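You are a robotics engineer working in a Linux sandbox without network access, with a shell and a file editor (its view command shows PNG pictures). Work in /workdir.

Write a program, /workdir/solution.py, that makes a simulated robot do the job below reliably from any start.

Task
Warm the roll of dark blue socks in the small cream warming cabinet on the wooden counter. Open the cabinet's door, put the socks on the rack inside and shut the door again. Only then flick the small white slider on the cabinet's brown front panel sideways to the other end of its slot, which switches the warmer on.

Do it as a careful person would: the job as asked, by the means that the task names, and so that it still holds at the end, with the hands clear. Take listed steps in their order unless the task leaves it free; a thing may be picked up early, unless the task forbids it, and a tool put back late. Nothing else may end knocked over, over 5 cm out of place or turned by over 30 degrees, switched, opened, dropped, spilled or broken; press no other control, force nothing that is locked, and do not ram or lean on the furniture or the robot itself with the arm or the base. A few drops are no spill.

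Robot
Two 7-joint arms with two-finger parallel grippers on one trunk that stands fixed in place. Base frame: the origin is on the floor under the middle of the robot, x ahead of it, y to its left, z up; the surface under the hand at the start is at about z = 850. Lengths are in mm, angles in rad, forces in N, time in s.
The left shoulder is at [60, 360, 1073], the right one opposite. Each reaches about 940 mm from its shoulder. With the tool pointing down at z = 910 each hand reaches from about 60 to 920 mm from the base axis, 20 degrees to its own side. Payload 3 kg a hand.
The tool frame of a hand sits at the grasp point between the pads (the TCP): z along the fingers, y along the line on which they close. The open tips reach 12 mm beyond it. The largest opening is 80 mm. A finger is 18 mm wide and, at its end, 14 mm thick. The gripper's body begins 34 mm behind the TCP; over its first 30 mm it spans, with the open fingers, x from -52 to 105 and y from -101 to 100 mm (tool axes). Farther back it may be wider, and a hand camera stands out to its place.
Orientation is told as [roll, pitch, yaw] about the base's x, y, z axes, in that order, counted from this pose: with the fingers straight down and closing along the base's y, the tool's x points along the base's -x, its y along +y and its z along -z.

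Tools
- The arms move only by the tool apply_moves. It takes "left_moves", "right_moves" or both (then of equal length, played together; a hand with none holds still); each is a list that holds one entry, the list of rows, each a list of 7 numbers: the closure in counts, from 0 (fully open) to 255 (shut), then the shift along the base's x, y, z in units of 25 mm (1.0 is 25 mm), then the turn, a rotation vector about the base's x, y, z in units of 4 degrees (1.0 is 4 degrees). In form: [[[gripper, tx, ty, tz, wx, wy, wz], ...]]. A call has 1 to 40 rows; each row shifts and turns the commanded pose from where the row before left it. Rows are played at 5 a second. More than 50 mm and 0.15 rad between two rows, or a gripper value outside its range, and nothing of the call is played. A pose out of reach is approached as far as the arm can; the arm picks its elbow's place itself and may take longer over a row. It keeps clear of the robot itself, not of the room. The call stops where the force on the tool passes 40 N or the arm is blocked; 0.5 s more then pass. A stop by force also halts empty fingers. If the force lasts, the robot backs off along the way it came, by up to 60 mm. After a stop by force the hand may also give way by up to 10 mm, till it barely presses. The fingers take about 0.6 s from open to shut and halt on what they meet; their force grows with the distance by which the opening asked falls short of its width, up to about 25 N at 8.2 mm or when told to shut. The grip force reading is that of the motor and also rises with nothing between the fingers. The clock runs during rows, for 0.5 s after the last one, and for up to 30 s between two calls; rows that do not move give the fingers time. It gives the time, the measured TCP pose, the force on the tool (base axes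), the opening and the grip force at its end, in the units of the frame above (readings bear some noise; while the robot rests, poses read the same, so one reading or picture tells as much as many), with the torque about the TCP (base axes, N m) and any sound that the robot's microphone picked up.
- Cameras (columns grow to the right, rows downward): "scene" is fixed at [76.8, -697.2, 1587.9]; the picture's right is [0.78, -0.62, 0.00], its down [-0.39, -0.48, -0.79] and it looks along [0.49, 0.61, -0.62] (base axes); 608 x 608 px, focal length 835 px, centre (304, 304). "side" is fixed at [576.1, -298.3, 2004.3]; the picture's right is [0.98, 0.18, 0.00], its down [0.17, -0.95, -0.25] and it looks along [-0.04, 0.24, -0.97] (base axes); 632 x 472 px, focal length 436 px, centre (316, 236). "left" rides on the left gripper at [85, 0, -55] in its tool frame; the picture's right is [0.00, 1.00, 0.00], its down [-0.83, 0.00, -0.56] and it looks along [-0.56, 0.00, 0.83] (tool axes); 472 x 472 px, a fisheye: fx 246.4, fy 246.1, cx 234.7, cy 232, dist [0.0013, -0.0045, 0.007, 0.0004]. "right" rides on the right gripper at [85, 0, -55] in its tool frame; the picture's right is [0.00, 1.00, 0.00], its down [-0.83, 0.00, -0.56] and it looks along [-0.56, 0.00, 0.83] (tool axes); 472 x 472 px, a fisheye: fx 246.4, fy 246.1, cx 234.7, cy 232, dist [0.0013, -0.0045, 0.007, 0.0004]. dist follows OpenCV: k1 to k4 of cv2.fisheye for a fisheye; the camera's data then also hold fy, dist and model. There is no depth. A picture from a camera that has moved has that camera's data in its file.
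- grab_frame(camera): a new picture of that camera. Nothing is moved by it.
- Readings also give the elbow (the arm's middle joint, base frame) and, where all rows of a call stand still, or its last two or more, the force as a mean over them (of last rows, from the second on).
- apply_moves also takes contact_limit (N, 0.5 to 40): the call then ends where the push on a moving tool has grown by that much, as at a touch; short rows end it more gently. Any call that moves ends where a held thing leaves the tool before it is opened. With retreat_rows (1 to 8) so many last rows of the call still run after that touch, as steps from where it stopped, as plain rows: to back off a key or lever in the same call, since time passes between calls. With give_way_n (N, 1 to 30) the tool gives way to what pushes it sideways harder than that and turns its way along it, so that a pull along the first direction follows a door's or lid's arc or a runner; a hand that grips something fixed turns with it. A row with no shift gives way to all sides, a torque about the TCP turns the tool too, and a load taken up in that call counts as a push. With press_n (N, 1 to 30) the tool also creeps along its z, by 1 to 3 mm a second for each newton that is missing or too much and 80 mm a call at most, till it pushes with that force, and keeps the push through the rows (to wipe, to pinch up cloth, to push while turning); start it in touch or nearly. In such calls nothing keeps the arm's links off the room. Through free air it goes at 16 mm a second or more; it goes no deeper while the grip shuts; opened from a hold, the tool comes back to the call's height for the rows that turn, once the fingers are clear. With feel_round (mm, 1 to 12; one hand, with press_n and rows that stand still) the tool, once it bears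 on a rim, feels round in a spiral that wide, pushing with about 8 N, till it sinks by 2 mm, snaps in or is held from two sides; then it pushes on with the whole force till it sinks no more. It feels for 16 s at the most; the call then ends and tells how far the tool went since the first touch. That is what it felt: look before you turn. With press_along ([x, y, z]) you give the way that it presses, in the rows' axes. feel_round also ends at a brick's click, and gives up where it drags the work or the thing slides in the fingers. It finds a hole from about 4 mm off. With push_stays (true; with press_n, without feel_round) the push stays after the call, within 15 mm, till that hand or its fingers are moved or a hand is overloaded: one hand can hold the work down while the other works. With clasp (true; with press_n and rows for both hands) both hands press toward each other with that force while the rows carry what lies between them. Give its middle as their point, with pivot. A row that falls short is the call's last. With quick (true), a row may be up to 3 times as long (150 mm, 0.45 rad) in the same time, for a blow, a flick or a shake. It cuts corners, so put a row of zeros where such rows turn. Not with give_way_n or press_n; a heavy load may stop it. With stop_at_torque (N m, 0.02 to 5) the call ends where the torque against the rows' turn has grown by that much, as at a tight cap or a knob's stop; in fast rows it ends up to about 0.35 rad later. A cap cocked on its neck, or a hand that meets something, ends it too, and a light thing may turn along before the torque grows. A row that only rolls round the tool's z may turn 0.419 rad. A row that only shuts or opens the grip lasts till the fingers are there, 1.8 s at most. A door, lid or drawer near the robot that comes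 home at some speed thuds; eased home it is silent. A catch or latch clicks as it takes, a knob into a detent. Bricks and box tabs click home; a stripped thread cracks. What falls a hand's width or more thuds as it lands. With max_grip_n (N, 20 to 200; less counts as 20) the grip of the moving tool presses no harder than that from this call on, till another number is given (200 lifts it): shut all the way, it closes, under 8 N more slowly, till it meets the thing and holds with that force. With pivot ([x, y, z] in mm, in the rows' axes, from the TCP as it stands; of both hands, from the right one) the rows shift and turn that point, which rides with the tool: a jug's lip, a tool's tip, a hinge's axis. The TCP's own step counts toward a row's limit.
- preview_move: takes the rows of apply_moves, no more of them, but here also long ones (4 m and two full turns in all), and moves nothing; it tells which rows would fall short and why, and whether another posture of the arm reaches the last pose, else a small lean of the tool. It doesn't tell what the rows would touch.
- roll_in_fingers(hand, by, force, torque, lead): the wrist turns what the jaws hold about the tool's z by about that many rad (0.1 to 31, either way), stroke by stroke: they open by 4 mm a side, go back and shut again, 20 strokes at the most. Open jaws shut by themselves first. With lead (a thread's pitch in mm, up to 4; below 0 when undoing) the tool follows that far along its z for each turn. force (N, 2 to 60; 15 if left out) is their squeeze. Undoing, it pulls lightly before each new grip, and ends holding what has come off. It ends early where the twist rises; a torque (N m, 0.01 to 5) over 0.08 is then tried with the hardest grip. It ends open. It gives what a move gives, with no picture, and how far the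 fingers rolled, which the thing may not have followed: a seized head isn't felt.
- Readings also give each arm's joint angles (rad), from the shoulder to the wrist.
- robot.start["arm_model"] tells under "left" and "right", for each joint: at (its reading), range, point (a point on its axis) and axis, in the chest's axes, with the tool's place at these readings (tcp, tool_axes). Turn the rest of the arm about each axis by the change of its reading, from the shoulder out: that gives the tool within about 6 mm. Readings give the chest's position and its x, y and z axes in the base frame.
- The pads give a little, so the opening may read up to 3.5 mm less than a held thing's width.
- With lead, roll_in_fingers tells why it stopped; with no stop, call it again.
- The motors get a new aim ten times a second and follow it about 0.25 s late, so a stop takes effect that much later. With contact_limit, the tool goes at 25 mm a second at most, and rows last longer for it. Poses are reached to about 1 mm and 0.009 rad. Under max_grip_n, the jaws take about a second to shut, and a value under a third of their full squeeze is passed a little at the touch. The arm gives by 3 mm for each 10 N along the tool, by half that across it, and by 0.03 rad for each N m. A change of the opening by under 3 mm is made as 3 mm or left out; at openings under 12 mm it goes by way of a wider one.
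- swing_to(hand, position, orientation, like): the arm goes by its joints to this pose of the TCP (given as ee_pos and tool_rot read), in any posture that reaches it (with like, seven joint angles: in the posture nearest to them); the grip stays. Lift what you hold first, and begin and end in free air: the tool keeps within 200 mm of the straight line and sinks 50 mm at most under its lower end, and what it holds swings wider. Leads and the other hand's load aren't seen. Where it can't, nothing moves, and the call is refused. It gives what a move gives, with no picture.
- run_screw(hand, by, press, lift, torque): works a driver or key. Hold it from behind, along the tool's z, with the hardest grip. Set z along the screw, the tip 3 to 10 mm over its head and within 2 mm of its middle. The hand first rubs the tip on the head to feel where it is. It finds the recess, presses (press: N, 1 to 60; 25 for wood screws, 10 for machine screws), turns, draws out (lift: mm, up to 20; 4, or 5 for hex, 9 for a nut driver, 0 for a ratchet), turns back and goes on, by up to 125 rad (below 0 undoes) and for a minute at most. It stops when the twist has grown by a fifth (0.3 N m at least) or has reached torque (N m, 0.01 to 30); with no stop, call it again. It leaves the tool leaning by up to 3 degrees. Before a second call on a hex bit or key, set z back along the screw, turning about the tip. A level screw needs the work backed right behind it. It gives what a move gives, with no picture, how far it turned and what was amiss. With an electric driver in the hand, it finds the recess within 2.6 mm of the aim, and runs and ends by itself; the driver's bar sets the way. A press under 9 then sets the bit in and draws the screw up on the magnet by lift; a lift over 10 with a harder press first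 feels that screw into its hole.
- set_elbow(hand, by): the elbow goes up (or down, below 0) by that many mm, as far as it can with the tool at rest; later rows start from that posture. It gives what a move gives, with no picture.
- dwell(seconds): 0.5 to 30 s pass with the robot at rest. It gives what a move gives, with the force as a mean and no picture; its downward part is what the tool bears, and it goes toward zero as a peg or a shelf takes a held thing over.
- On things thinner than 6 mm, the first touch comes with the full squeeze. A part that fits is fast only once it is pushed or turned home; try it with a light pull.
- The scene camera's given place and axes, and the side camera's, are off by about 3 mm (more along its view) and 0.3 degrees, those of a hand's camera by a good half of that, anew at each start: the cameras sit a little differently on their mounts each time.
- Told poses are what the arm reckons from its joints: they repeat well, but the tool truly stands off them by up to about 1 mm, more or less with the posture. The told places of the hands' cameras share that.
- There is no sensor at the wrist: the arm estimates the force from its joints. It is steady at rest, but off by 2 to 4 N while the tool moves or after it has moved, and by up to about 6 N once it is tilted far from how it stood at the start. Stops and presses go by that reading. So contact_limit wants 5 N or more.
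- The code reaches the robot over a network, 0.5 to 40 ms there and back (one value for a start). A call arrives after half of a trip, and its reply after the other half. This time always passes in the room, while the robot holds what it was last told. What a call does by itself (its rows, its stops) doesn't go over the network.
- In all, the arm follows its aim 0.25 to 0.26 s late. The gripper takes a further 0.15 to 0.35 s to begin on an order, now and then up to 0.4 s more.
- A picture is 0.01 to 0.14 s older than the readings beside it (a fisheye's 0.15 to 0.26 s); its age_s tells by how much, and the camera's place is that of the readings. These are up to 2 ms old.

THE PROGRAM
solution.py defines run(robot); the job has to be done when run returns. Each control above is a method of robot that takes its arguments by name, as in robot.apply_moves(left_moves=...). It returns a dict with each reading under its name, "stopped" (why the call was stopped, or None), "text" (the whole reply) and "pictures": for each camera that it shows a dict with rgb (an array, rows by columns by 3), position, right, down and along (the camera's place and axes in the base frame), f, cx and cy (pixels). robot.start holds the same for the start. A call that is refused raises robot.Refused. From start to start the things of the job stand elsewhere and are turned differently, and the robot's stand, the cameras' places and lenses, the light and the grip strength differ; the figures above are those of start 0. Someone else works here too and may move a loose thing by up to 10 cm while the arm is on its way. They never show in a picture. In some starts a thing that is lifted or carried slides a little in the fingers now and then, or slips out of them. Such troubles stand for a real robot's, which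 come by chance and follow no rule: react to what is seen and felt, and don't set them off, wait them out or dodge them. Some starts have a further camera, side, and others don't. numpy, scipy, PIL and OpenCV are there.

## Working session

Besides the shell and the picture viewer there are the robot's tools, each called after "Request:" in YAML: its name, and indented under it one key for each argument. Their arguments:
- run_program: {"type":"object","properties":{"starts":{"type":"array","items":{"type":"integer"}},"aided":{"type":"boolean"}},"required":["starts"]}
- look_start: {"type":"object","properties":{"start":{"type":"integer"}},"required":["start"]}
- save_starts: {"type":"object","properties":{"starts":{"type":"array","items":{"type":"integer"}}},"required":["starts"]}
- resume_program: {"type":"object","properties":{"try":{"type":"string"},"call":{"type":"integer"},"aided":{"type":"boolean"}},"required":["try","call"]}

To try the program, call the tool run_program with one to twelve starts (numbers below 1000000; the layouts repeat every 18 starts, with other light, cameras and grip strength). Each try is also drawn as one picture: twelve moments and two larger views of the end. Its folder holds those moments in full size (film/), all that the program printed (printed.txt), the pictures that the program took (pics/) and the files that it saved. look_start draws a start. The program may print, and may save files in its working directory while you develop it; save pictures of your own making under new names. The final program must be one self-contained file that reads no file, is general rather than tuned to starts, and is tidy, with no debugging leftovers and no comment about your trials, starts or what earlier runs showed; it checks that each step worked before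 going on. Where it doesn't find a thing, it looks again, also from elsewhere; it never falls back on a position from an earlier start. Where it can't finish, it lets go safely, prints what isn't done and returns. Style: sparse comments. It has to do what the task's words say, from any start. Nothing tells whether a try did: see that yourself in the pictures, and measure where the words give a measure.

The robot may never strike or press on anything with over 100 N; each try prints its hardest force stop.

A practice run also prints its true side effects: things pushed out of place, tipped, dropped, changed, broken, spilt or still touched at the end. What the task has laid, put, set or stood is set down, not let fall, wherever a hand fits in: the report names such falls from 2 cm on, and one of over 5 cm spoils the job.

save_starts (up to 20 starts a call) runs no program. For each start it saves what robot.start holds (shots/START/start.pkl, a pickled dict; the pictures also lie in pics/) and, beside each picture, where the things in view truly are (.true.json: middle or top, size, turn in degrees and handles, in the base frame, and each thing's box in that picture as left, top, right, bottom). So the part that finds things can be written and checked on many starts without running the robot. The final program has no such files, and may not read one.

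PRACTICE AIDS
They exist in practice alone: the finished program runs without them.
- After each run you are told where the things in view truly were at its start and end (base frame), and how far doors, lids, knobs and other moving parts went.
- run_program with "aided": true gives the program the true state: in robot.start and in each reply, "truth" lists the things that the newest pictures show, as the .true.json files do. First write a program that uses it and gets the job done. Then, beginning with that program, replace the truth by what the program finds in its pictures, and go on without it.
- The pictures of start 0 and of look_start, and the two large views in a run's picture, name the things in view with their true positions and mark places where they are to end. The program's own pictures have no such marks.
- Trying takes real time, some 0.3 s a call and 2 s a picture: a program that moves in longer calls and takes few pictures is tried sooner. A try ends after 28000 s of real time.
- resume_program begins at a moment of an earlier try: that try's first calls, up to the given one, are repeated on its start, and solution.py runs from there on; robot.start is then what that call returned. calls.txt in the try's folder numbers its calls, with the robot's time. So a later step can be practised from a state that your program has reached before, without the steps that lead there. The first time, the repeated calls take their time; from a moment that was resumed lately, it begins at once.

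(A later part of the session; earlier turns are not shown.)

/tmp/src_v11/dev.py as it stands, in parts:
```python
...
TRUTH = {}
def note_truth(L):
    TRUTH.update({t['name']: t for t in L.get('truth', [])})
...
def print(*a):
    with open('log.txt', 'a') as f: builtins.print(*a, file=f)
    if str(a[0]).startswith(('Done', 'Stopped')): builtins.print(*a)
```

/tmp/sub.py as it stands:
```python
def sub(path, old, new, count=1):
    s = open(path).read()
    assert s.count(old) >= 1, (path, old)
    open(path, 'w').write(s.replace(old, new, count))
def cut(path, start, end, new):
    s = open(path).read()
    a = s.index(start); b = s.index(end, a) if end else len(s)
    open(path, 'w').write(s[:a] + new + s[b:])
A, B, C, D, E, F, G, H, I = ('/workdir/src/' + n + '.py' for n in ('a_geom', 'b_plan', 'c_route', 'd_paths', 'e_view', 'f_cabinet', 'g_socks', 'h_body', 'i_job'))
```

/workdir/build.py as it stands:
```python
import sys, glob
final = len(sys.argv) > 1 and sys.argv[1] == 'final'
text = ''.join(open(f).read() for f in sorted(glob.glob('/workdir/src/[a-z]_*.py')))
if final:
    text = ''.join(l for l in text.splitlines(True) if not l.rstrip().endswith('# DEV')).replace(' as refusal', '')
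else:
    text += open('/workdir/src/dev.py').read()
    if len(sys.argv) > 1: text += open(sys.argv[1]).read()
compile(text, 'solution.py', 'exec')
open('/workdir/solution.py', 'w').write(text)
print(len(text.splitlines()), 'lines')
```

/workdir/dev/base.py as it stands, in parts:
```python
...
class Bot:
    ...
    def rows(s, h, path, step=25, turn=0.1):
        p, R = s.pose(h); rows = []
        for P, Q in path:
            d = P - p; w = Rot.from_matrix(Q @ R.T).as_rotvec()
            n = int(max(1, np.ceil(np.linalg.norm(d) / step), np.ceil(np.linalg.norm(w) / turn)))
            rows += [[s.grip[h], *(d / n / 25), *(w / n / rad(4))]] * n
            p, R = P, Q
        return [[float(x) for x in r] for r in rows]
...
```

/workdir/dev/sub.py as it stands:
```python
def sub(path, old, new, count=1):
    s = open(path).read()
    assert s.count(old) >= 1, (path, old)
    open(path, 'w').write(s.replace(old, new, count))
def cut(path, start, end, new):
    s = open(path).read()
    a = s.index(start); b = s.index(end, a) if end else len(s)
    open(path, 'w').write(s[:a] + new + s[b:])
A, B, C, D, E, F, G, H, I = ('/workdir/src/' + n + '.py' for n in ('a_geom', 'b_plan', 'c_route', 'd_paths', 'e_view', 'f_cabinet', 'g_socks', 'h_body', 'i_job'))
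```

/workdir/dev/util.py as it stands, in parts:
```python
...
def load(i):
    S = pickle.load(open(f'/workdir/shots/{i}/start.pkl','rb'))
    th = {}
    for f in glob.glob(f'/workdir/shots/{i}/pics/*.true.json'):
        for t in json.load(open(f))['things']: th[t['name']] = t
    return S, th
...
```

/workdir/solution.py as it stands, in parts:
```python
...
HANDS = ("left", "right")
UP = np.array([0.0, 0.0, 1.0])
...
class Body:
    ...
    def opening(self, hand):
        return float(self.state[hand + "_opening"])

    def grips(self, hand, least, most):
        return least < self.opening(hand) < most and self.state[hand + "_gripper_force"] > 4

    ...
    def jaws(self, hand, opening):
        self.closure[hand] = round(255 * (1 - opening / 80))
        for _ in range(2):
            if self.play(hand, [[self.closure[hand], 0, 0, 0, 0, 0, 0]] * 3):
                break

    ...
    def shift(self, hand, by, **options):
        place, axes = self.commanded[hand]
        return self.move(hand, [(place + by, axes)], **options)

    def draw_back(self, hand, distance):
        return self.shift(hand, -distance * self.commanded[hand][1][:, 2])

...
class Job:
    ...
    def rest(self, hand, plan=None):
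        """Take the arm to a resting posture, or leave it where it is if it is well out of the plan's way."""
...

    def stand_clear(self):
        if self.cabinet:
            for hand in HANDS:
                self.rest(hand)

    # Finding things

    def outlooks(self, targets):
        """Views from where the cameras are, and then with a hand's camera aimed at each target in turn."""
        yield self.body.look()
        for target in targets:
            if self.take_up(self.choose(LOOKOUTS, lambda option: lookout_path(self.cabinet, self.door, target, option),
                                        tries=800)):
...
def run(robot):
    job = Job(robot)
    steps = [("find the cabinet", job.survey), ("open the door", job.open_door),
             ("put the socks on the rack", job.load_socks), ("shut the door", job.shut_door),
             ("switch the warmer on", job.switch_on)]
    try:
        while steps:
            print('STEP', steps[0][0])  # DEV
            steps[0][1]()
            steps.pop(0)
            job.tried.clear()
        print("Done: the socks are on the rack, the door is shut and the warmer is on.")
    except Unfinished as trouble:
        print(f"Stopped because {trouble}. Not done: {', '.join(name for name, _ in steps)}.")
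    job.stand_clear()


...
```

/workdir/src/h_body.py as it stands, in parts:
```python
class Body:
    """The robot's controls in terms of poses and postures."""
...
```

Request:
run_program:
  starts: [18,19,20,21,22,23,24,25]
  aided: true

```text
start 18: the program crashed; ended at 0 s after 0 calls; force stops 0; side effects: none; picture: runs/012_start18/film.png
truly, at the start (base frame, mm): towel warmer door middle [740.0, 84.0, 971.0], turned to 0.0 degrees (shut 0.0, open 105.0); rolled socks middle [643.0, -358.0, 880.0], turned 108.0 degrees; towel warmer switch middle [725.0, -103.0, 960.0], slid to 0.0 (shut 0.0, open 14.0); towel warmer middle [866.0, 45.0, 965.0], turned -90.0 degrees
truly, at the end (base frame, mm): towel warmer door middle [740.0, 84.0, 971.0], turned to 0.0 degrees (shut 0.0, open 105.0); rolled socks middle [643.0, -358.0, 880.0], turned 108.0 degrees; towel warmer switch middle [725.0, -103.0, 960.0], slid to 0.0 (shut 0.0, open 14.0); towel warmer middle [866.0, 45.0, 965.0], turned -90.0 degrees
truly, parts that move: towel warmer door turns from 0 (shut) to 105 (open) degrees: 0 at the start, 0 to 0 on the way, 0 at the end; towel warmer switch slides from 0 (shut) to 14 (open) mm: 0 at the start, 0 to 0 on the way, 0 at the end
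Traceback (most recent call last):
  File "solution.py", line 1273, in run
    steps[0][1]()
    ~~~~~~~~~~~^^
  File "solution.py", line 1024, in survey
    if self.locate(views):
       ~~~~~~~~~~~^^^^^^^
  File "solution.py", line 1015, in locate
    cabinet = find_cabinet(views, locate_cabinet(views), 80)
  File "solution.py", line 646, in find_cabinet
    report(None, 'fit%d' % len(fits), best, 0, agreeing, share)  # DEV
    ~~~~~~^^^^^^^^^^^^^^^^^^^^^^^^^^^^^^^^^^^^^^^^^^^^^^^^^^^^^
  File "solution.py", line 1313, in report
    if not TRUTH: note_truth(job.body.robot.start)
                             ^^^^^^^^
AttributeError: 'NoneType' object has no attribute 'body'

start 19: the program crashed; ended at 0 s after 0 calls; force stops 0; side effects: none; picture: runs/012_start19/film.png
truly, at the start (base frame, mm): towel warmer door middle [865.0, -181.0, 971.0], turned to 0.0 degrees (shut 0.0, open 105.0); rolled socks middle [650.0, -482.0, 880.0], turned -10.0 degrees; towel warmer switch middle [722.0, -302.0, 960.0], slid to 0.0 (shut 0.0, open 14.0); green hot towel middle [389.0, -548.0, 853.0], its own corners [[401.0, -435.0, 853.0], [279.0, -534.0, 853.0], [376.0, -657.0, 853.0], [498.0, -558.0, 853.0]], 100% lying open
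truly, at the end (base frame, mm): towel warmer door middle [865.0, -181.0, 971.0], turned to 0.0 degrees (shut 0.0, open 105.0); rolled socks middle [650.0, -482.0, 880.0], turned -10.0 degrees; towel warmer switch middle [722.0, -302.0, 960.0], slid to 0.0 (shut 0.0, open 14.0); green hot towel middle [389.0, -548.0, 853.0], its own corners [[401.0, -435.0, 853.0], [279.0, -534.0, 853.0], [376.0, -657.0, 853.0], [498.0, -558.0, 853.0]], 100% lying open
truly, parts that move: towel warmer door turns from 0 (shut) to 105 (open) degrees: 0 at the start, 0 to 0 on the way, 0 at the end; towel warmer switch slides from 0 (shut) to 14 (open) mm: 0 at the start, 0 to 0 on the way, 0 at the end
Traceback (most recent call last):
  File "solution.py", line 1273, in run
    steps[0][1]()
    ~~~~~~~~~~~^^
  File "solution.py", line 1024, in survey
    if self.locate(views):
       ~~~~~~~~~~~^^^^^^^
  File "solution.py", line 1015, in locate
    cabinet = find_cabinet(views, locate_cabinet(views), 80)
  File "solution.py", line 646, in find_cabinet
    report(None, 'fit%d' % len(fits), best, 0, agreeing, share)  # DEV
    ~~~~~~^^^^^^^^^^^^^^^^^^^^^^^^^^^^^^^^^^^^^^^^^^^^^^^^^^^^^
  File "solution.py", line 1313, in report
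    if not TRUTH: note_truth(job.body.robot.start)
                             ^^^^^^^^
AttributeError: 'NoneType' object has no attribute 'body'

start 20: the program crashed; ended at 0 s after 0 calls; force stops 0; side effects: none; picture: runs/012_start20/film.png
truly, at the start (base frame, mm): towel warmer door middle [865.0, -393.0, 971.0], turned to 0.0 degrees (shut 0.0, open 105.0); rolled socks middle [495.0, -585.0, 880.0], turned -60.0 degrees; towel warmer switch middle [722.0, -514.0, 960.0], slid to 0.0 (shut 0.0, open 14.0)
truly, at the end (base frame, mm): towel warmer door middle [865.0, -393.0, 971.0], turned to 0.0 degrees (shut 0.0, open 105.0); rolled socks middle [495.0, -585.0, 880.0], turned -60.0 degrees; towel warmer switch middle [722.0, -514.0, 960.0], slid to 0.0 (shut 0.0, open 14.0)
truly, parts that move: towel warmer door turns from 0 (shut) to 105 (open) degrees: 0 at the start, 0 to 0 on the way, 0 at the end; towel warmer switch slides from 0 (shut) to 14 (open) mm: 0 at the start, 0 to 0 on the way, 0 at the end
Traceback (most recent call last):
  File "solution.py", line 1273, in run
    steps[0][1]()
    ~~~~~~~~~~~^^
  File "solution.py", line 1024, in survey
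    if self.locate(views):
       ~~~~~~~~~~~^^^^^^^
  File "solution.py", line 1015, in locate
    cabinet = find_cabinet(views, locate_cabinet(views), 80)
  File "solution.py", line 646, in find_cabinet
    report(None, 'fit%d' % len(fits), best, 0, agreeing, share)  # DEV
    ~~~~~~^^^^^^^^^^^^^^^^^^^^^^^^^^^^^^^^^^^^^^^^^^^^^^^^^^^^^
  File "solution.py", line 1313, in report
    if not TRUTH: note_truth(job.body.robot.start)
                             ^^^^^^^^
AttributeError: 'NoneType' object has no attribute 'body'

start 21: the program crashed; ended at 0 s after 0 calls; force stops 0; side effects: none; picture: runs/012_start21/film.png
truly, at the start (base frame, mm): towel warmer door middle [740.0, 84.0, 971.0], turned to 0.0 degrees (shut 0.0, open 105.0); rolled socks middle [789.0, -261.0, 880.0], turned -140.0 degrees; towel warmer switch middle [725.0, -103.0, 960.0], slid to 0.0 (shut 0.0, open 14.0); green hot towel middle [663.0, -513.0, 853.0], its own corners [[591.0, -424.0, 853.0], [575.0, -580.0, 853.0], [731.0, -599.0, 853.0], [747.0, -442.0, 853.0]], 100% lying open; towel warmer middle [866.0, 45.0, 965.0], turned -90.0 degrees
truly, at the end (base frame, mm): towel warmer door middle [740.0, 84.0, 971.0], turned to 0.0 degrees (shut 0.0, open 105.0); rolled socks middle [789.0, -261.0, 880.0], turned -140.0 degrees; towel warmer switch middle [725.0, -103.0, 960.0], slid to 0.0 (shut 0.0, open 14.0); green hot towel middle [663.0, -513.0, 853.0], its own corners [[591.0, -424.0, 853.0], [575.0, -580.0, 853.0], [731.0, -599.0, 853.0], [747.0, -442.0, 853.0]], 100% lying open; towel warmer middle [866.0, 45.0, 965.0], turned -90.0 degrees
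truly, parts that move: towel warmer door turns from 0 (shut) to 105 (open) degrees: 0 at the start, 0 to 0 on the way, 0 at the end; towel warmer switch slides from 0 (shut) to 14 (open) mm: 0 at the start, 0 to 0 on the way, 0 at the end
Traceback (most recent call last):
  File "solution.py", line 1273, in run
    steps[0][1]()
    ~~~~~~~~~~~^^
  File "solution.py", line 1024, in survey
    if self.locate(views):
       ~~~~~~~~~~~^^^^^^^
  File "solution.py", line 1015, in locate
    cabinet = find_cabinet(views, locate_cabinet(views), 80)
  File "solution.py", line 646, in find_cabinet
    report(None, 'fit%d' % len(fits), best, 0, agreeing, share)  # DEV
    ~~~~~~^^^^^^^^^^^^^^^^^^^^^^^^^^^^^^^^^^^^^^^^^^^^^^^^^^^^^
  File "solution.py", line 1313, in report
    if not TRUTH: note_truth(job.body.robot.start)
                             ^^^^^^^^
AttributeError: 'NoneType' object has no attribute 'body'

start 22: the program crashed; ended at 0 s after 0 calls; force stops 0; side effects: none; picture: runs/012_start22/film.png
truly, at the start (base frame, mm): towel warmer door middle [676.0, -54.0, 971.0], turned to 0.0 degrees (shut 0.0, open 105.0); rolled socks middle [852.0, -389.0, 880.0], turned -171.0 degrees; towel warmer switch middle [797.0, -197.0, 960.0], slid to 0.0 (shut 0.0, open 14.0); wool wash refill pouch middle [742.0, 203.0, 1460.0], turned -45.0 degrees; wool wash refill pouch middle [800.0, 265.0, 1460.0], turned -47.0 degrees; softener refill pouch middle [848.0, 97.0, 1460.0], turned -47.0 degrees; towel warmer middle [793.0, 8.0, 965.0], turned -45.0 degrees
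truly, at the end (base frame, mm): towel warmer door middle [676.0, -54.0, 971.0], turned to 0.0 degrees (shut 0.0, open 105.0); rolled socks middle [852.0, -389.0, 880.0], turned -171.0 degrees; towel warmer switch middle [797.0, -197.0, 960.0], slid to 0.0 (shut 0.0, open 14.0); wool wash refill pouch middle [742.0, 203.0, 1460.0], turned -45.0 degrees; wool wash refill pouch middle [800.0, 265.0, 1460.0], turned -47.0 degrees; softener refill pouch middle [848.0, 97.0, 1460.0], turned -47.0 degrees; towel warmer middle [793.0, 8.0, 965.0], turned -45.0 degrees
truly, parts that move: towel warmer door turns from 0 (shut) to 105 (open) degrees: 0 at the start, 0 to 0 on the way, 0 at the end; towel warmer switch slides from 0 (shut) to 14 (open) mm: 0 at the start, 0 to 0 on the way, 0 at the end
Traceback (most recent call last):
  File "solution.py", line 1273, in run
    steps[0][1]()
    ~~~~~~~~~~~^^
  File "solution.py", line 1024, in survey
    if self.locate(views):
       ~~~~~~~~~~~^^^^^^^
  File "solution.py", line 1015, in locate
    cabinet = find_cabinet(views, locate_cabinet(views), 80)
  File "solution.py", line 646, in find_cabinet
    report(None, 'fit%d' % len(fits), best, 0, agreeing, share)  # DEV
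    ~~~~~~^^^^^^^^^^^^^^^^^^^^^^^^^^^^^^^^^^^^^^^^^^^^^^^^^^^^^
  File "solution.py", line 1313, in report
    if not TRUTH: note_truth(job.body.robot.start)
                             ^^^^^^^^
AttributeError: 'NoneType' object has no attribute 'body'

start 23: the program crashed; ended at 0 s after 0 calls; force stops 0; side effects: none; picture: runs/012_start23/film.png
truly, at the start (base frame, mm): towel warmer door middle [740.0, 184.0, 971.0], turned to 0.0 degrees (shut 0.0, open 105.0); rolled socks middle [695.0, -196.0, 880.0], turned -21.0 degrees; towel warmer switch middle [724.0, -3.0, 960.0], slid to 0.0 (shut 0.0, open 14.0); green hot towel middle [663.0, -413.0, 853.0], its own corners [[591.0, -324.0, 853.0], [575.0, -481.0, 853.0], [731.0, -499.0, 853.0], [747.0, -343.0, 853.0]], 100% lying open
truly, at the end (base frame, mm): towel warmer door middle [740.0, 184.0, 971.0], turned to 0.0 degrees (shut 0.0, open 105.0); rolled socks middle [695.0, -196.0, 880.0], turned -21.0 degrees; towel warmer switch middle [724.0, -3.0, 960.0], slid to 0.0 (shut 0.0, open 14.0); green hot towel middle [663.0, -413.0, 853.0], its own corners [[591.0, -324.0, 853.0], [575.0, -481.0, 853.0], [731.0, -499.0, 853.0], [747.0, -343.0, 853.0]], 100% lying open
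truly, parts that move: towel warmer door turns from 0 (shut) to 105 (open) degrees: 0 at the start, 0 to 0 on the way, 0 at the end; towel warmer switch slides from 0 (shut) to 14 (open) mm: 0 at the start, 0 to 0 on the way, 0 at the end
Traceback (most recent call last):
  File "solution.py", line 1273, in run
    steps[0][1]()
    ~~~~~~~~~~~^^
  File "solution.py", line 1024, in survey
    if self.locate(views):
       ~~~~~~~~~~~^^^^^^^
  File "solution.py", line 1015, in locate
    cabinet = find_cabinet(views, locate_cabinet(views), 80)
  File "solution.py", line 646, in find_cabinet
    report(None, 'fit%d' % len(fits), best, 0, agreeing, share)  # DEV
    ~~~~~~^^^^^^^^^^^^^^^^^^^^^^^^^^^^^^^^^^^^^^^^^^^^^^^^^^^^^
  File "solution.py", line 1313, in report
    if not TRUTH: note_truth(job.body.robot.start)
                             ^^^^^^^^
AttributeError: 'NoneType' object has no attribute 'body'

start 24: the program crashed; ended at 0 s after 0 calls; force stops 0; side effects: none; picture: runs/012_start24/film.png
truly, at the start (base frame, mm): towel warmer door middle [740.0, 184.0, 971.0], turned to 0.0 degrees (shut 0.0, open 105.0); rolled socks middle [610.0, -255.0, 880.0], turned 105.0 degrees; towel warmer switch middle [724.0, -3.0, 960.0], slid to 0.0 (shut 0.0, open 14.0); green hot towel middle [663.0, -413.0, 853.0], its own corners [[591.0, -324.0, 853.0], [575.0, -481.0, 853.0], [731.0, -499.0, 853.0], [747.0, -343.0, 853.0]], 100% lying open; towel warmer middle [866.0, 145.0, 965.0], turned -90.0 degrees; rechargeable battery middle [840.0, -420.0, 874.0], turned 180.0 degrees
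truly, at the end (base frame, mm): towel warmer door middle [740.0, 184.0, 971.0], turned to 0.0 degrees (shut 0.0, open 105.0); rolled socks middle [610.0, -255.0, 880.0], turned 105.0 degrees; towel warmer switch middle [724.0, -3.0, 960.0], slid to 0.0 (shut 0.0, open 14.0); green hot towel middle [663.0, -413.0, 853.0], its own corners [[591.0, -324.0, 853.0], [575.0, -481.0, 853.0], [731.0, -499.0, 853.0], [747.0, -343.0, 853.0]], 100% lying open; towel warmer middle [866.0, 145.0, 965.0], turned -90.0 degrees; rechargeable battery middle [840.0, -420.0, 874.0], turned 180.0 degrees
truly, parts that move: towel warmer door turns from 0 (shut) to 105 (open) degrees: 0 at the start, 0 to 0 on the way, 0 at the end; towel warmer switch slides from 0 (shut) to 14 (open) mm: 0 at the start, 0 to 0 on the way, 0 at the end
Traceback (most recent call last):
  File "solution.py", line 1273, in run
    steps[0][1]()
    ~~~~~~~~~~~^^
  File "solution.py", line 1024, in survey
    if self.locate(views):
       ~~~~~~~~~~~^^^^^^^
  File "solution.py", line 1015, in locate
    cabinet = find_cabinet(views, locate_cabinet(views), 80)
  File "solution.py", line 646, in find_cabinet
    report(None, 'fit%d' % len(fits), best, 0, agreeing, share)  # DEV
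    ~~~~~~^^^^^^^^^^^^^^^^^^^^^^^^^^^^^^^^^^^^^^^^^^^^^^^^^^^^^
  File "solution.py", line 1313, in report
    if not TRUTH: note_truth(job.body.robot.start)
                             ^^^^^^^^
AttributeError: 'NoneType' object has no attribute 'body'

start 25: the program crashed; ended at 0 s after 0 calls; force stops 0; side effects: none; picture: runs/012_start25/film.png
truly, at the start (base frame, mm): towel warmer door middle [740.0, 234.0, 971.0], turned to 0.0 degrees (shut 0.0, open 105.0); rolled socks middle [742.0, -179.0, 880.0], turned 110.0 degrees; towel warmer switch middle [725.0, 47.0, 960.0], slid to 0.0 (shut 0.0, open 14.0); green hot towel middle [663.0, -363.0, 853.0], its own corners [[591.0, -274.0, 853.0], [575.0, -431.0, 853.0], [731.0, -449.0, 853.0], [747.0, -293.0, 853.0]], 100% lying open; rechargeable battery middle [840.0, -370.0, 874.0], turned 180.0 degrees; towel warmer middle [866.0, 195.0, 965.0], turned -90.0 degrees; starch bottle middle [967.0, -132.0, 1460.0], turned -88.0 degrees; battery charger middle [922.0, -270.0, 874.0], turned -90.0 degrees
truly, at the end (base frame, mm): towel warmer door middle [740.0, 234.0, 971.0], turned to 0.0 degrees (shut 0.0, open 105.0); rolled socks middle [742.0, -179.0, 880.0], turned 110.0 degrees; towel warmer switch middle [725.0, 47.0, 960.0], slid to 0.0 (shut 0.0, open 14.0); green hot towel middle [663.0, -363.0, 853.0], its own corners [[591.0, -274.0, 853.0], [575.0, -431.0, 853.0], [731.0, -449.0, 853.0], [747.0, -293.0, 853.0]], 100% lying open; rechargeable battery middle [840.0, -370.0, 874.0], turned 180.0 degrees; towel warmer middle [866.0, 195.0, 965.0], turned -90.0 degrees; starch bottle middle [967.0, -132.0, 1460.0], turned -88.0 degrees; battery charger middle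 [922.0, -270.0, 874.0], turned -90.0 degrees
truly, parts that move: towel warmer door turns from 0 (shut) to 105 (open) degrees: 0 at the start, 0 to 0 on the way, 0 at the end; towel warmer switch slides from 0 (shut) to 14 (open) mm: 0 at the start, 0 to 0 on the way, 0 at the end
Traceback (most recent call last):
  File "solution.py", line 1273, in run
    steps[0][1]()
    ~~~~~~~~~~~^^
  File "solution.py", line 1024, in survey
    if self.locate(views):
       ~~~~~~~~~~~^^^^^^^
  File "solution.py", line 1015, in locate
    cabinet = find_cabinet(views, locate_cabinet(views), 80)
  File "solution.py", line 646, in find_cabinet
    report(None, 'fit%d' % len(fits), best, 0, agreeing, share)  # DEV
    ~~~~~~^^^^^^^^^^^^^^^^^^^^^^^^^^^^^^^^^^^^^^^^^^^^^^^^^^^^^
  File "solution.py", line 1313, in report
    if not TRUTH: note_truth(job.body.robot.start)
                             ^^^^^^^^
AttributeError: 'NoneType' object has no attribute 'body'
```

```bash
cd /workdir; cat > /tmp/p.py <<'E'
exec(open('/workdir/dev/sub.py').read())
sub('/workdir/src/dev.py',"    if not TRUTH: note_truth(job.body.robot.start)\n","")
sub(I,"    job = Job(robot)\n","    job = Job(robot)\n    note_truth(robot.start)  # DEV\n")
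sub(I,'''    def stand_clear(self):
        if self.cabinet:
            for hand in HANDS:
                self.rest(hand)
''','''    def stand_clear(self):
        """Let go of whatever is held, the socks once they are set down, and rest both arms."""
        body = self.body
        for hand in HANDS:
            if body.closure[hand] == 255:
                if body.grips(hand, 20, 72):
                    body.shift(hand, -45 * UP, stride=4, contact_limit=6)
                body.jaws(hand, min(80, body.opening(hand) + 30))
                body.draw_back(hand, 60)
        for hand in HANDS if self.cabinet else ():
            self.rest(hand)
''')
sub(I,"    except Unfinished as trouble:\n        print(f\"Stopped because {trouble}. Not done:","    except (Unfinished, robot.Refused) as trouble:\n        print(f\"Stopped: {trouble}. Not done:")
E
python3 /tmp/p.py; python3 build.py; cat > dev/smoke.py <<'E'
# kinematic stand-in for the robot: start pictures only; catches name errors in the first steps
import runpy, pickle, numpy as np, os, copy
from scipy.spatial.transform import Rotation
os.makedirs('/tmp/smoke', exist_ok=True); os.chdir('/tmp/smoke')
if os.path.exists('log.txt'): os.remove('log.txt')
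M = runpy.run_path('/workdir/solution.py')
S = pickle.load(open('/workdir/shots/0/start.pkl', 'rb'))
class R:
    class Refused(Exception): pass
    start = S
    def __init__(s): s.s = dict(S); s.s.update(stopped=None, text=''); s.n = 0
    def out(s):
        s.n += 1
        if s.n > 60: s.n = -1000; raise s.Refused('smoke end')
        return dict(s.s)
    def dwell(s, seconds): return s.out()
    def grab_frame(s, camera): return S
    def swing_to(s, hand, position, orientation, like):
        s.s.update({hand + '_ee_pos': position, hand + '_tool_rot': orientation, hand + '_joint angles': like}); return s.out()
    def apply_moves(s, **k):
        h = 'left' if 'left_moves' in k else 'right'; rows = np.array(k[h + '_moves'][0])
        s.s[h + '_ee_pos'] = (np.array(s.s[h + '_ee_pos']) + 25 * rows[:, 1:4].sum(0)).tolist()
        s.s[h + '_opening'] = 80 * (1 - rows[-1, 0] / 255); return s.out()
M['run'](R())
E
OMP_NUM_THREADS=1 python3 dev/smoke.py
```

```text
1331 lines
Stopped: smoke end. Not done: open the door, put the socks on the rack, shut the door, switch the warmer on.
```

Request:
run_program:
  starts: [18,19,20,21,22,23,24,25]
  aided: true

```text
start 18: the program ran to its end; ended at 170 s after 101 calls; force stops 0; side effects: none; picture: runs/013_start18/film.png
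truly, at the start (base frame, mm): towel warmer door middle [740.0, 84.0, 971.0], turned to 0.0 degrees (shut 0.0, open 105.0); rolled socks middle [643.0, -358.0, 880.0], turned 108.0 degrees; towel warmer switch middle [725.0, -103.0, 960.0], slid to 0.0 (shut 0.0, open 14.0); towel warmer middle [866.0, 45.0, 965.0], turned -90.0 degrees
truly, at the end (base frame, mm): towel warmer door middle [740.0, 84.0, 971.0], turned to 0.0 degrees (shut 0.0, open 105.0); towel warmer switch middle [724.0, -117.0, 960.0], slid to 14.0 (shut 0.0, open 14.0); green hot towel middle [663.0, -513.0, 853.0], its own corners [[591.0, -424.0, 853.0], [575.0, -580.0, 853.0], [731.0, -599.0, 853.0], [747.0, -442.0, 853.0]], 100% lying open
truly, parts that move: towel warmer door turns from 0 (shut) to 105 (open) degrees: 0 at the start, 0 to 90.1 on the way, 0 at the end; towel warmer switch slides from 0 (shut) to 14 (open) mm: 0 at the start, 0 to 14 on the way, 14 at the end
Done: the socks are on the rack, the door is shut and the warmer is on.

start 19: the program ran to its end; ended at 237 s after 142 calls; force stops 0; side effects: none; picture: runs/013_start19/film.png
truly, at the start (base frame, mm): towel warmer door middle [865.0, -181.0, 971.0], turned to 0.0 degrees (shut 0.0, open 105.0); rolled socks middle [650.0, -482.0, 880.0], turned -10.0 degrees; towel warmer switch middle [722.0, -302.0, 960.0], slid to 0.0 (shut 0.0, open 14.0); green hot towel middle [389.0, -548.0, 853.0], its own corners [[401.0, -435.0, 853.0], [279.0, -534.0, 853.0], [376.0, -657.0, 853.0], [498.0, -558.0, 853.0]], 100% lying open
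truly, at the end (base frame, mm): towel warmer door middle [865.0, -181.0, 971.0], turned to 0.0 degrees (shut 0.0, open 105.0); towel warmer switch middle [712.0, -312.0, 960.0], slid to 14.0 (shut 0.0, open 14.0)
truly, parts that move: towel warmer door turns from 0 (shut) to 105 (open) degrees: 0 at the start, 0 to 90.1 on the way, 0 at the end; towel warmer switch slides from 0 (shut) to 14 (open) mm: 0 at the start, 0 to 14 on the way, 14 at the end
Done: the socks are on the rack, the door is shut and the warmer is on.

start 20: the program ran to its end; ended at 189 s after 116 calls; force stops 0; side effects: none; picture: runs/013_start20/film.png
truly, at the start (base frame, mm): towel warmer door middle [865.0, -393.0, 971.0], turned to 0.0 degrees (shut 0.0, open 105.0); rolled socks middle [495.0, -585.0, 880.0], turned -60.0 degrees; towel warmer switch middle [722.0, -514.0, 960.0], slid to 0.0 (shut 0.0, open 14.0)
truly, at the end (base frame, mm): towel warmer door middle [865.0, -393.0, 971.0], turned to 0.0 degrees (shut 0.0, open 105.0); towel warmer switch middle [712.0, -524.0, 960.0], slid to 14.0 (shut 0.0, open 14.0)
truly, parts that move: towel warmer door turns from 0 (shut) to 105 (open) degrees: 0 at the start, 0 to 80.2 on the way, 0 at the end; towel warmer switch slides from 0 (shut) to 14 (open) mm: 0 at the start, 0 to 14 on the way, 14 at the end
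Done: the socks are on the rack, the door is shut and the warmer is on.

start 21: the program ran to its end; ended at 176 s after 108 calls; force stops 0; side effects: none; picture: runs/013_start21/film.png
truly, at the start (base frame, mm): towel warmer door middle [740.0, 84.0, 971.0], turned to 0.0 degrees (shut 0.0, open 105.0); rolled socks middle [789.0, -261.0, 880.0], turned -140.0 degrees; towel warmer switch middle [725.0, -103.0, 960.0], slid to 0.0 (shut 0.0, open 14.0); green hot towel middle [663.0, -513.0, 853.0], its own corners [[591.0, -424.0, 853.0], [575.0, -580.0, 853.0], [731.0, -599.0, 853.0], [747.0, -442.0, 853.0]], 100% lying open; towel warmer middle [866.0, 45.0, 965.0], turned -90.0 degrees
truly, at the end (base frame, mm): towel warmer door middle [740.0, 84.0, 971.0], turned to 0.0 degrees (shut 0.0, open 105.0); towel warmer switch middle [725.0, -117.0, 960.0], slid to 14.0 (shut 0.0, open 14.0); green hot towel middle [663.0, -513.0, 853.0], its own corners [[591.0, -424.0, 853.0], [575.0, -580.0, 853.0], [731.0, -599.0, 853.0], [747.0, -442.0, 853.0]], 100% lying open
truly, parts that move: towel warmer door turns from 0 (shut) to 105 (open) degrees: 0 at the start, 0 to 90.3 on the way, 0 at the end; towel warmer switch slides from 0 (shut) to 14 (open) mm: 0 at the start, 0 to 14 on the way, 14 at the end; refill pump slides from 0 (shut) to 30 (open) mm: -0 at the start, -0 to -0 on the way, -0 at the end; spray bottle trigger turns from 0 (shut) to 20 (open) degrees: -0 at the start, -0 to -0 on the way, -0 at the end
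Done: the socks are on the rack, the door is shut and the warmer is on.

start 22: the program ran to its end; ended at 189 s after 111 calls; force stops 0; side effects: none; picture: runs/013_start22/film.png
truly, at the start (base frame, mm): towel warmer door middle [676.0, -54.0, 971.0], turned to 0.0 degrees (shut 0.0, open 105.0); rolled socks middle [852.0, -389.0, 880.0], turned -171.0 degrees; towel warmer switch middle [797.0, -197.0, 960.0], slid to 0.0 (shut 0.0, open 14.0); wool wash refill pouch middle [742.0, 203.0, 1460.0], turned -45.0 degrees; wool wash refill pouch middle [800.0, 265.0, 1460.0], turned -47.0 degrees; softener refill pouch middle [848.0, 97.0, 1460.0], turned -47.0 degrees; towel warmer middle [793.0, 8.0, 965.0], turned -45.0 degrees
truly, at the end (base frame, mm): towel warmer door middle [676.0, -54.0, 971.0], turned to 0.0 degrees (shut 0.0, open 105.0); towel warmer switch middle [807.0, -207.0, 960.0], slid to 14.0 (shut 0.0, open 14.0); wool wash refill pouch middle [742.0, 203.0, 1460.0], turned -45.0 degrees; wool wash refill pouch middle [800.0, 265.0, 1460.0], turned -47.0 degrees; softener refill pouch middle [848.0, 97.0, 1460.0], turned -47.0 degrees; towel warmer middle [793.0, 8.0, 965.0], turned -45.0 degrees
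truly, parts that move: towel warmer door turns from 0 (shut) to 105 (open) degrees: 0 at the start, 0 to 90.6 on the way, 0 at the end; towel warmer switch slides from 0 (shut) to 14 (open) mm: 0 at the start, 0 to 14 on the way, 14 at the end; second linen door turns from 0 (shut) to 105 (open) degrees: 0 at the start, 0 to 0 on the way, 0 at the end; hanging peg turns from -35 (shut) to 35 (open) degrees: -0 at the start, -0 to -0 on the way, -0 at the end; sock frame peg turns from 0 (shut) to 30 (open) degrees: -0 at the start, -0 to -0 on the way, -0 at the end; hanging peg turns from -35 (shut) to 35 (open) degrees: -0 at the start, -0 to -0 on the way, -0 at the end; sock frame peg turns from 0 (shut) to 30 (open) degrees: -0 at the start, -0 to -0 on the way, -0 at the end; hanging peg turns from -35 (shut) to 35 (open) degrees: -0 at the start, -0 to -0 on the way, -0 at the end
Done: the socks are on the rack, the door is shut and the warmer is on.

start 23: the program ran to its end; ended at 185 s after 110 calls; force stops 0; side effects: none; picture: runs/013_start23/film.png
truly, at the start (base frame, mm): towel warmer door middle [740.0, 184.0, 971.0], turned to 0.0 degrees (shut 0.0, open 105.0); rolled socks middle [695.0, -196.0, 880.0], turned -21.0 degrees; towel warmer switch middle [724.0, -3.0, 960.0], slid to 0.0 (shut 0.0, open 14.0); green hot towel middle [663.0, -413.0, 853.0], its own corners [[591.0, -324.0, 853.0], [575.0, -481.0, 853.0], [731.0, -499.0, 853.0], [747.0, -343.0, 853.0]], 100% lying open
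truly, at the end (base frame, mm): towel warmer door middle [740.0, 184.0, 971.0], turned to 0.0 degrees (shut 0.0, open 105.0); towel warmer switch middle [724.0, -17.0, 960.0], slid to 14.0 (shut 0.0, open 14.0); green hot towel middle [663.0, -413.0, 853.0], its own corners [[591.0, -324.0, 853.0], [575.0, -481.0, 853.0], [731.0, -499.0, 853.0], [747.0, -343.0, 853.0]], 100% lying open; rinsing cup middle [670.0, -660.0, 894.0], turned 180.0 degrees
truly, parts that move: towel warmer door turns from 0 (shut) to 105 (open) degrees: 0 at the start, 0 to 90.3 on the way, 0 at the end; towel warmer switch slides from 0 (shut) to 14 (open) mm: 0 at the start, 0 to 14 on the way, 14 at the end; second linen door turns from 0 (shut) to 105 (open) degrees: 0 at the start, 0 to 0 on the way, 0 at the end
Done: the socks are on the rack, the door is shut and the warmer is on.

start 24: the program ran to its end; ended at 262 s after 158 calls; force stops 0; side effects: none; picture: runs/013_start24/film.png
truly, at the start (base frame, mm): towel warmer door middle [740.0, 184.0, 971.0], turned to 0.0 degrees (shut 0.0, open 105.0); rolled socks middle [610.0, -255.0, 880.0], turned 105.0 degrees; towel warmer switch middle [724.0, -3.0, 960.0], slid to 0.0 (shut 0.0, open 14.0); green hot towel middle [663.0, -413.0, 853.0], its own corners [[591.0, -324.0, 853.0], [575.0, -481.0, 853.0], [731.0, -499.0, 853.0], [747.0, -343.0, 853.0]], 100% lying open; towel warmer middle [866.0, 145.0, 965.0], turned -90.0 degrees; rechargeable battery middle [840.0, -420.0, 874.0], turned 180.0 degrees
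truly, at the end (base frame, mm): towel warmer door middle [740.0, 184.0, 971.0], turned to 0.0 degrees (shut 0.0, open 105.0); towel warmer switch middle [724.0, -17.0, 960.0], slid to 14.0 (shut 0.0, open 14.0); green hot towel middle [663.0, -413.0, 853.0], its own corners [[591.0, -324.0, 853.0], [575.0, -481.0, 853.0], [731.0, -499.0, 853.0], [747.0, -343.0, 853.0]], 100% lying open
truly, parts that move: towel warmer door turns from 0 (shut) to 105 (open) degrees: 0 at the start, 0 to 90.3 on the way, 0 at the end; towel warmer switch slides from 0 (shut) to 14 (open) mm: 0 at the start, 0 to 14 on the way, 14 at the end
Done: the socks are on the rack, the door is shut and the warmer is on.

start 25: the program ran to its end; ended at 243 s after 147 calls; force stops 0; side effects: none; picture: runs/013_start25/film.png
truly, at the start (base frame, mm): towel warmer door middle [740.0, 234.0, 971.0], turned to 0.0 degrees (shut 0.0, open 105.0); rolled socks middle [742.0, -179.0, 880.0], turned 110.0 degrees; towel warmer switch middle [725.0, 47.0, 960.0], slid to 0.0 (shut 0.0, open 14.0); green hot towel middle [663.0, -363.0, 853.0], its own corners [[591.0, -274.0, 853.0], [575.0, -431.0, 853.0], [731.0, -449.0, 853.0], [747.0, -293.0, 853.0]], 100% lying open; rechargeable battery middle [840.0, -370.0, 874.0], turned 180.0 degrees; towel warmer middle [866.0, 195.0, 965.0], turned -90.0 degrees; starch bottle middle [967.0, -132.0, 1460.0], turned -88.0 degrees; battery charger middle [922.0, -270.0, 874.0], turned -90.0 degrees
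truly, at the end (base frame, mm): towel warmer door middle [740.0, 234.0, 971.0], turned to 0.0 degrees (shut 0.0, open 105.0); towel warmer switch middle [725.0, 33.0, 960.0], slid to 14.0 (shut 0.0, open 14.0); green hot towel middle [663.0, -363.0, 853.0], its own corners [[591.0, -274.0, 853.0], [575.0, -431.0, 853.0], [731.0, -449.0, 853.0], [747.0, -293.0, 853.0]], 100% lying open
truly, parts that move: towel warmer door turns from 0 (shut) to 105 (open) degrees: 0 at the start, 0 to 90.4 on the way, 0 at the end; towel warmer switch slides from 0 (shut) to 14 (open) mm: 0 at the start, 0 to 14 on the way, 14 at the end
Done: the socks are on the rack, the door is shut and the warmer is on.
```

```bash
cd /workdir; python3 dev/log.py 013 | grep -v "heard: click\|^KNOB\|^Done\|^DOOR 0\|, 1.0$" | cut -c1-190
```

```text
===== 013_start18
PLAN socks ('right', (1, 0, -190, -155, 100), 0.73
PLAN handle ('left', (40, -20, 60, True), 0.98
===== 013_start19
PLAN socks None
PLAN socks ('right', (0, 12, -160, -140, 100), 0.73
PLAN socks None
PLAN socks ('right', (0, 12, -160, -155, 100), 0.73
PLAN socks ('right', (1, 12, -220, -140, 100), 0.73
SOCKS (([  95., -145.,  908.]), -167, 0) 0.99 err [-11.9   1.2  -0.1] 1
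===== 013_start20
PLAN handle None
PLAN handle ('right', (-20, 60, 72, True), 0.95
PLAN socks ('right', (1, 0, -190, -140, 100), 0.73
PLAN socks ('right', (1, -12, -220, -155, 100), 0.73
PLAN handle ('right', (60, 0, 72, True), 0.95
FIT fit1 [ 972.5 -280.3] -45.18 door 0.0 58 0.97 err [3.2 1.6] -0.03 door 0.0
===== 013_start21
PLAN socks ('right', (0, 0, -190, -155, 100), 0.68
 r play4 t 94.9 [808, 82.8, 916.2] F [-1, -0.6, 1.2] op 37 33.7 door 90 sw 0 socks [838, 83, 910] 180 14 ["stopped in row 4 (right hand): the force on the tool changed by as much as was aske
PLAN handle ('left', (40, 20, 60, True), 0.96
===== 013_start22
PLAN socks ('right', (0, 12, -220, -155, 100), 0.73
PLAN handle ('right', (-10, -20, 60, True), 0.97
 r swing 0.12 39 t 121.2 [535, -109.1, 1196.4] F [1.1, -1.9, 2] op 33.9 0 door 90.4 sw 0 socks [742, 16, 908] -123 0
===== 013_start23
PLAN socks ('left', (0, 24, -190, -140, 100), 0.73
 l play3 t 78 [667.9, -189.7, 882.5] F [-1.5, 0.8, 1.2] op 42 35.3 door 90.3 sw 0 socks [699, -200, 880] -17 0 ['stopped in row 3 (left hand): the held thing left the tool;  is now the measu
===== 013_start24
PLAN socks ('right', (1, 24, -160, -155, 100), 0.4
PLAN socks ('left', (0, 24, -190, -140, 100), 0.73
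PLAN socks None
PLAN socks ('left', (0, 12, -220, -140, 100), 0.73
PLAN socks ('left', (0, 12, -220, -155, 100), 0.73
PLAN handle ('left', (-20, -10, 60, False), 0.99
===== 013_start25
PLAN socks None
PLAN socks ('left', (0, 24, -190, -140, 100), 0.73
PLAN socks ('left', (1, 24, -190, -140, 100), 0.73
```

```bash
cd /workdir; cat > dev/inject.py <<'E'

_move = Body.move
INJECT = {'left': 1}
def move(self, hand, poses, stride=20.0, **options):
    if INJECT['left'] and options.get('contact_limit') == 10 and self.closure[hand] == 255 and len(poses) == 7:
        INJECT['left'] -= 1
        share = (abs(self.robot.start['left_ee_pos'][0]) * 7.31) % 1
        k = 1 + 4.2 * share
        a, b = poses[int(k) - 1], poses[int(k)]
        _move(self, hand, list(poses[:int(k)]) + [(a[0] + (k % 1) * (b[0] - a[0]), a[1])], stride, **options)
        print('INJECTED SLIP', round(k, 2))
        self.jaws(hand, 66)
        return False
    return _move(self, hand, poses, stride, **options)
Body.move = move
E
python3 build.py dev/inject.py; python3 - <<'E'
import pickle
for i in range(26,54):
    S=pickle.load(open(f'/workdir/shots/{i}/start.pkl','rb')); k=1+4.2*((abs(S['left_ee_pos'][0])*7.31)%1)
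    print(i,round(k,1),round(-92+192*k/7),end=' | ')
E
OMP_NUM_THREADS=1 python3 dev/smoke.py
```

```text
1346 lines
26 3.0 -10 | 27 1.6 -48 | 28 1.2 -59 | 29 2.0 -37 | 30 3.3 0 | 31 4.1 20 | 32 3.1 -7 | 33 4.1 22 | 34 5.1 48 | 35 2.0 -38 | 36 1.8 -43 | 37 2.1 -35 | 38 2.9 -13 | 39 2.4 -27 | 40 4.4 29 | 41 4.9 44 | 42 2.8 -15 | 43 2.3 -28 | 44 1.6 -49 | 45 3.0 -10 | 46 3.1 -7 | 47 3.2 -5 | 48 5.2 51 | 49 4.6 33 | 50 3.0 -8 | 51 4.8 39 | 52 4.2 22 | 53 3.9 16 | Stopped: smoke end. Not done: open the door, put the socks on the rack, shut the door, switch the warmer on.
```

```bash
cd /workdir; ls runs | tail -4; tail -18 solution.py
```

```text
013_start22
013_start23
013_start24
013_start25
def print(*a):
    with open('log.txt', 'a') as f: builtins.print(*a, file=f)
    if str(a[0]).startswith(('Done', 'Stopped')): builtins.print(*a)

_move = Body.move
INJECT = {'left': 1}
def move(self, hand, poses, stride=20.0, **options):
    if INJECT['left'] and options.get('contact_limit') == 10 and self.closure[hand] == 255 and len(poses) == 7:
        INJECT['left'] -= 1
        share = (abs(self.robot.start['left_ee_pos'][0]) * 7.31) % 1
        k = 1 + 4.2 * share
        a, b = poses[int(k) - 1], poses[int(k)]
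        _move(self, hand, list(poses[:int(k)]) + [(a[0] + (k % 1) * (b[0] - a[0]), a[1])], stride, **options)
        print('INJECTED SLIP', round(k, 2))
        self.jaws(hand, 66)
        return False
    return _move(self, hand, poses, stride, **options)
Body.move = move
```

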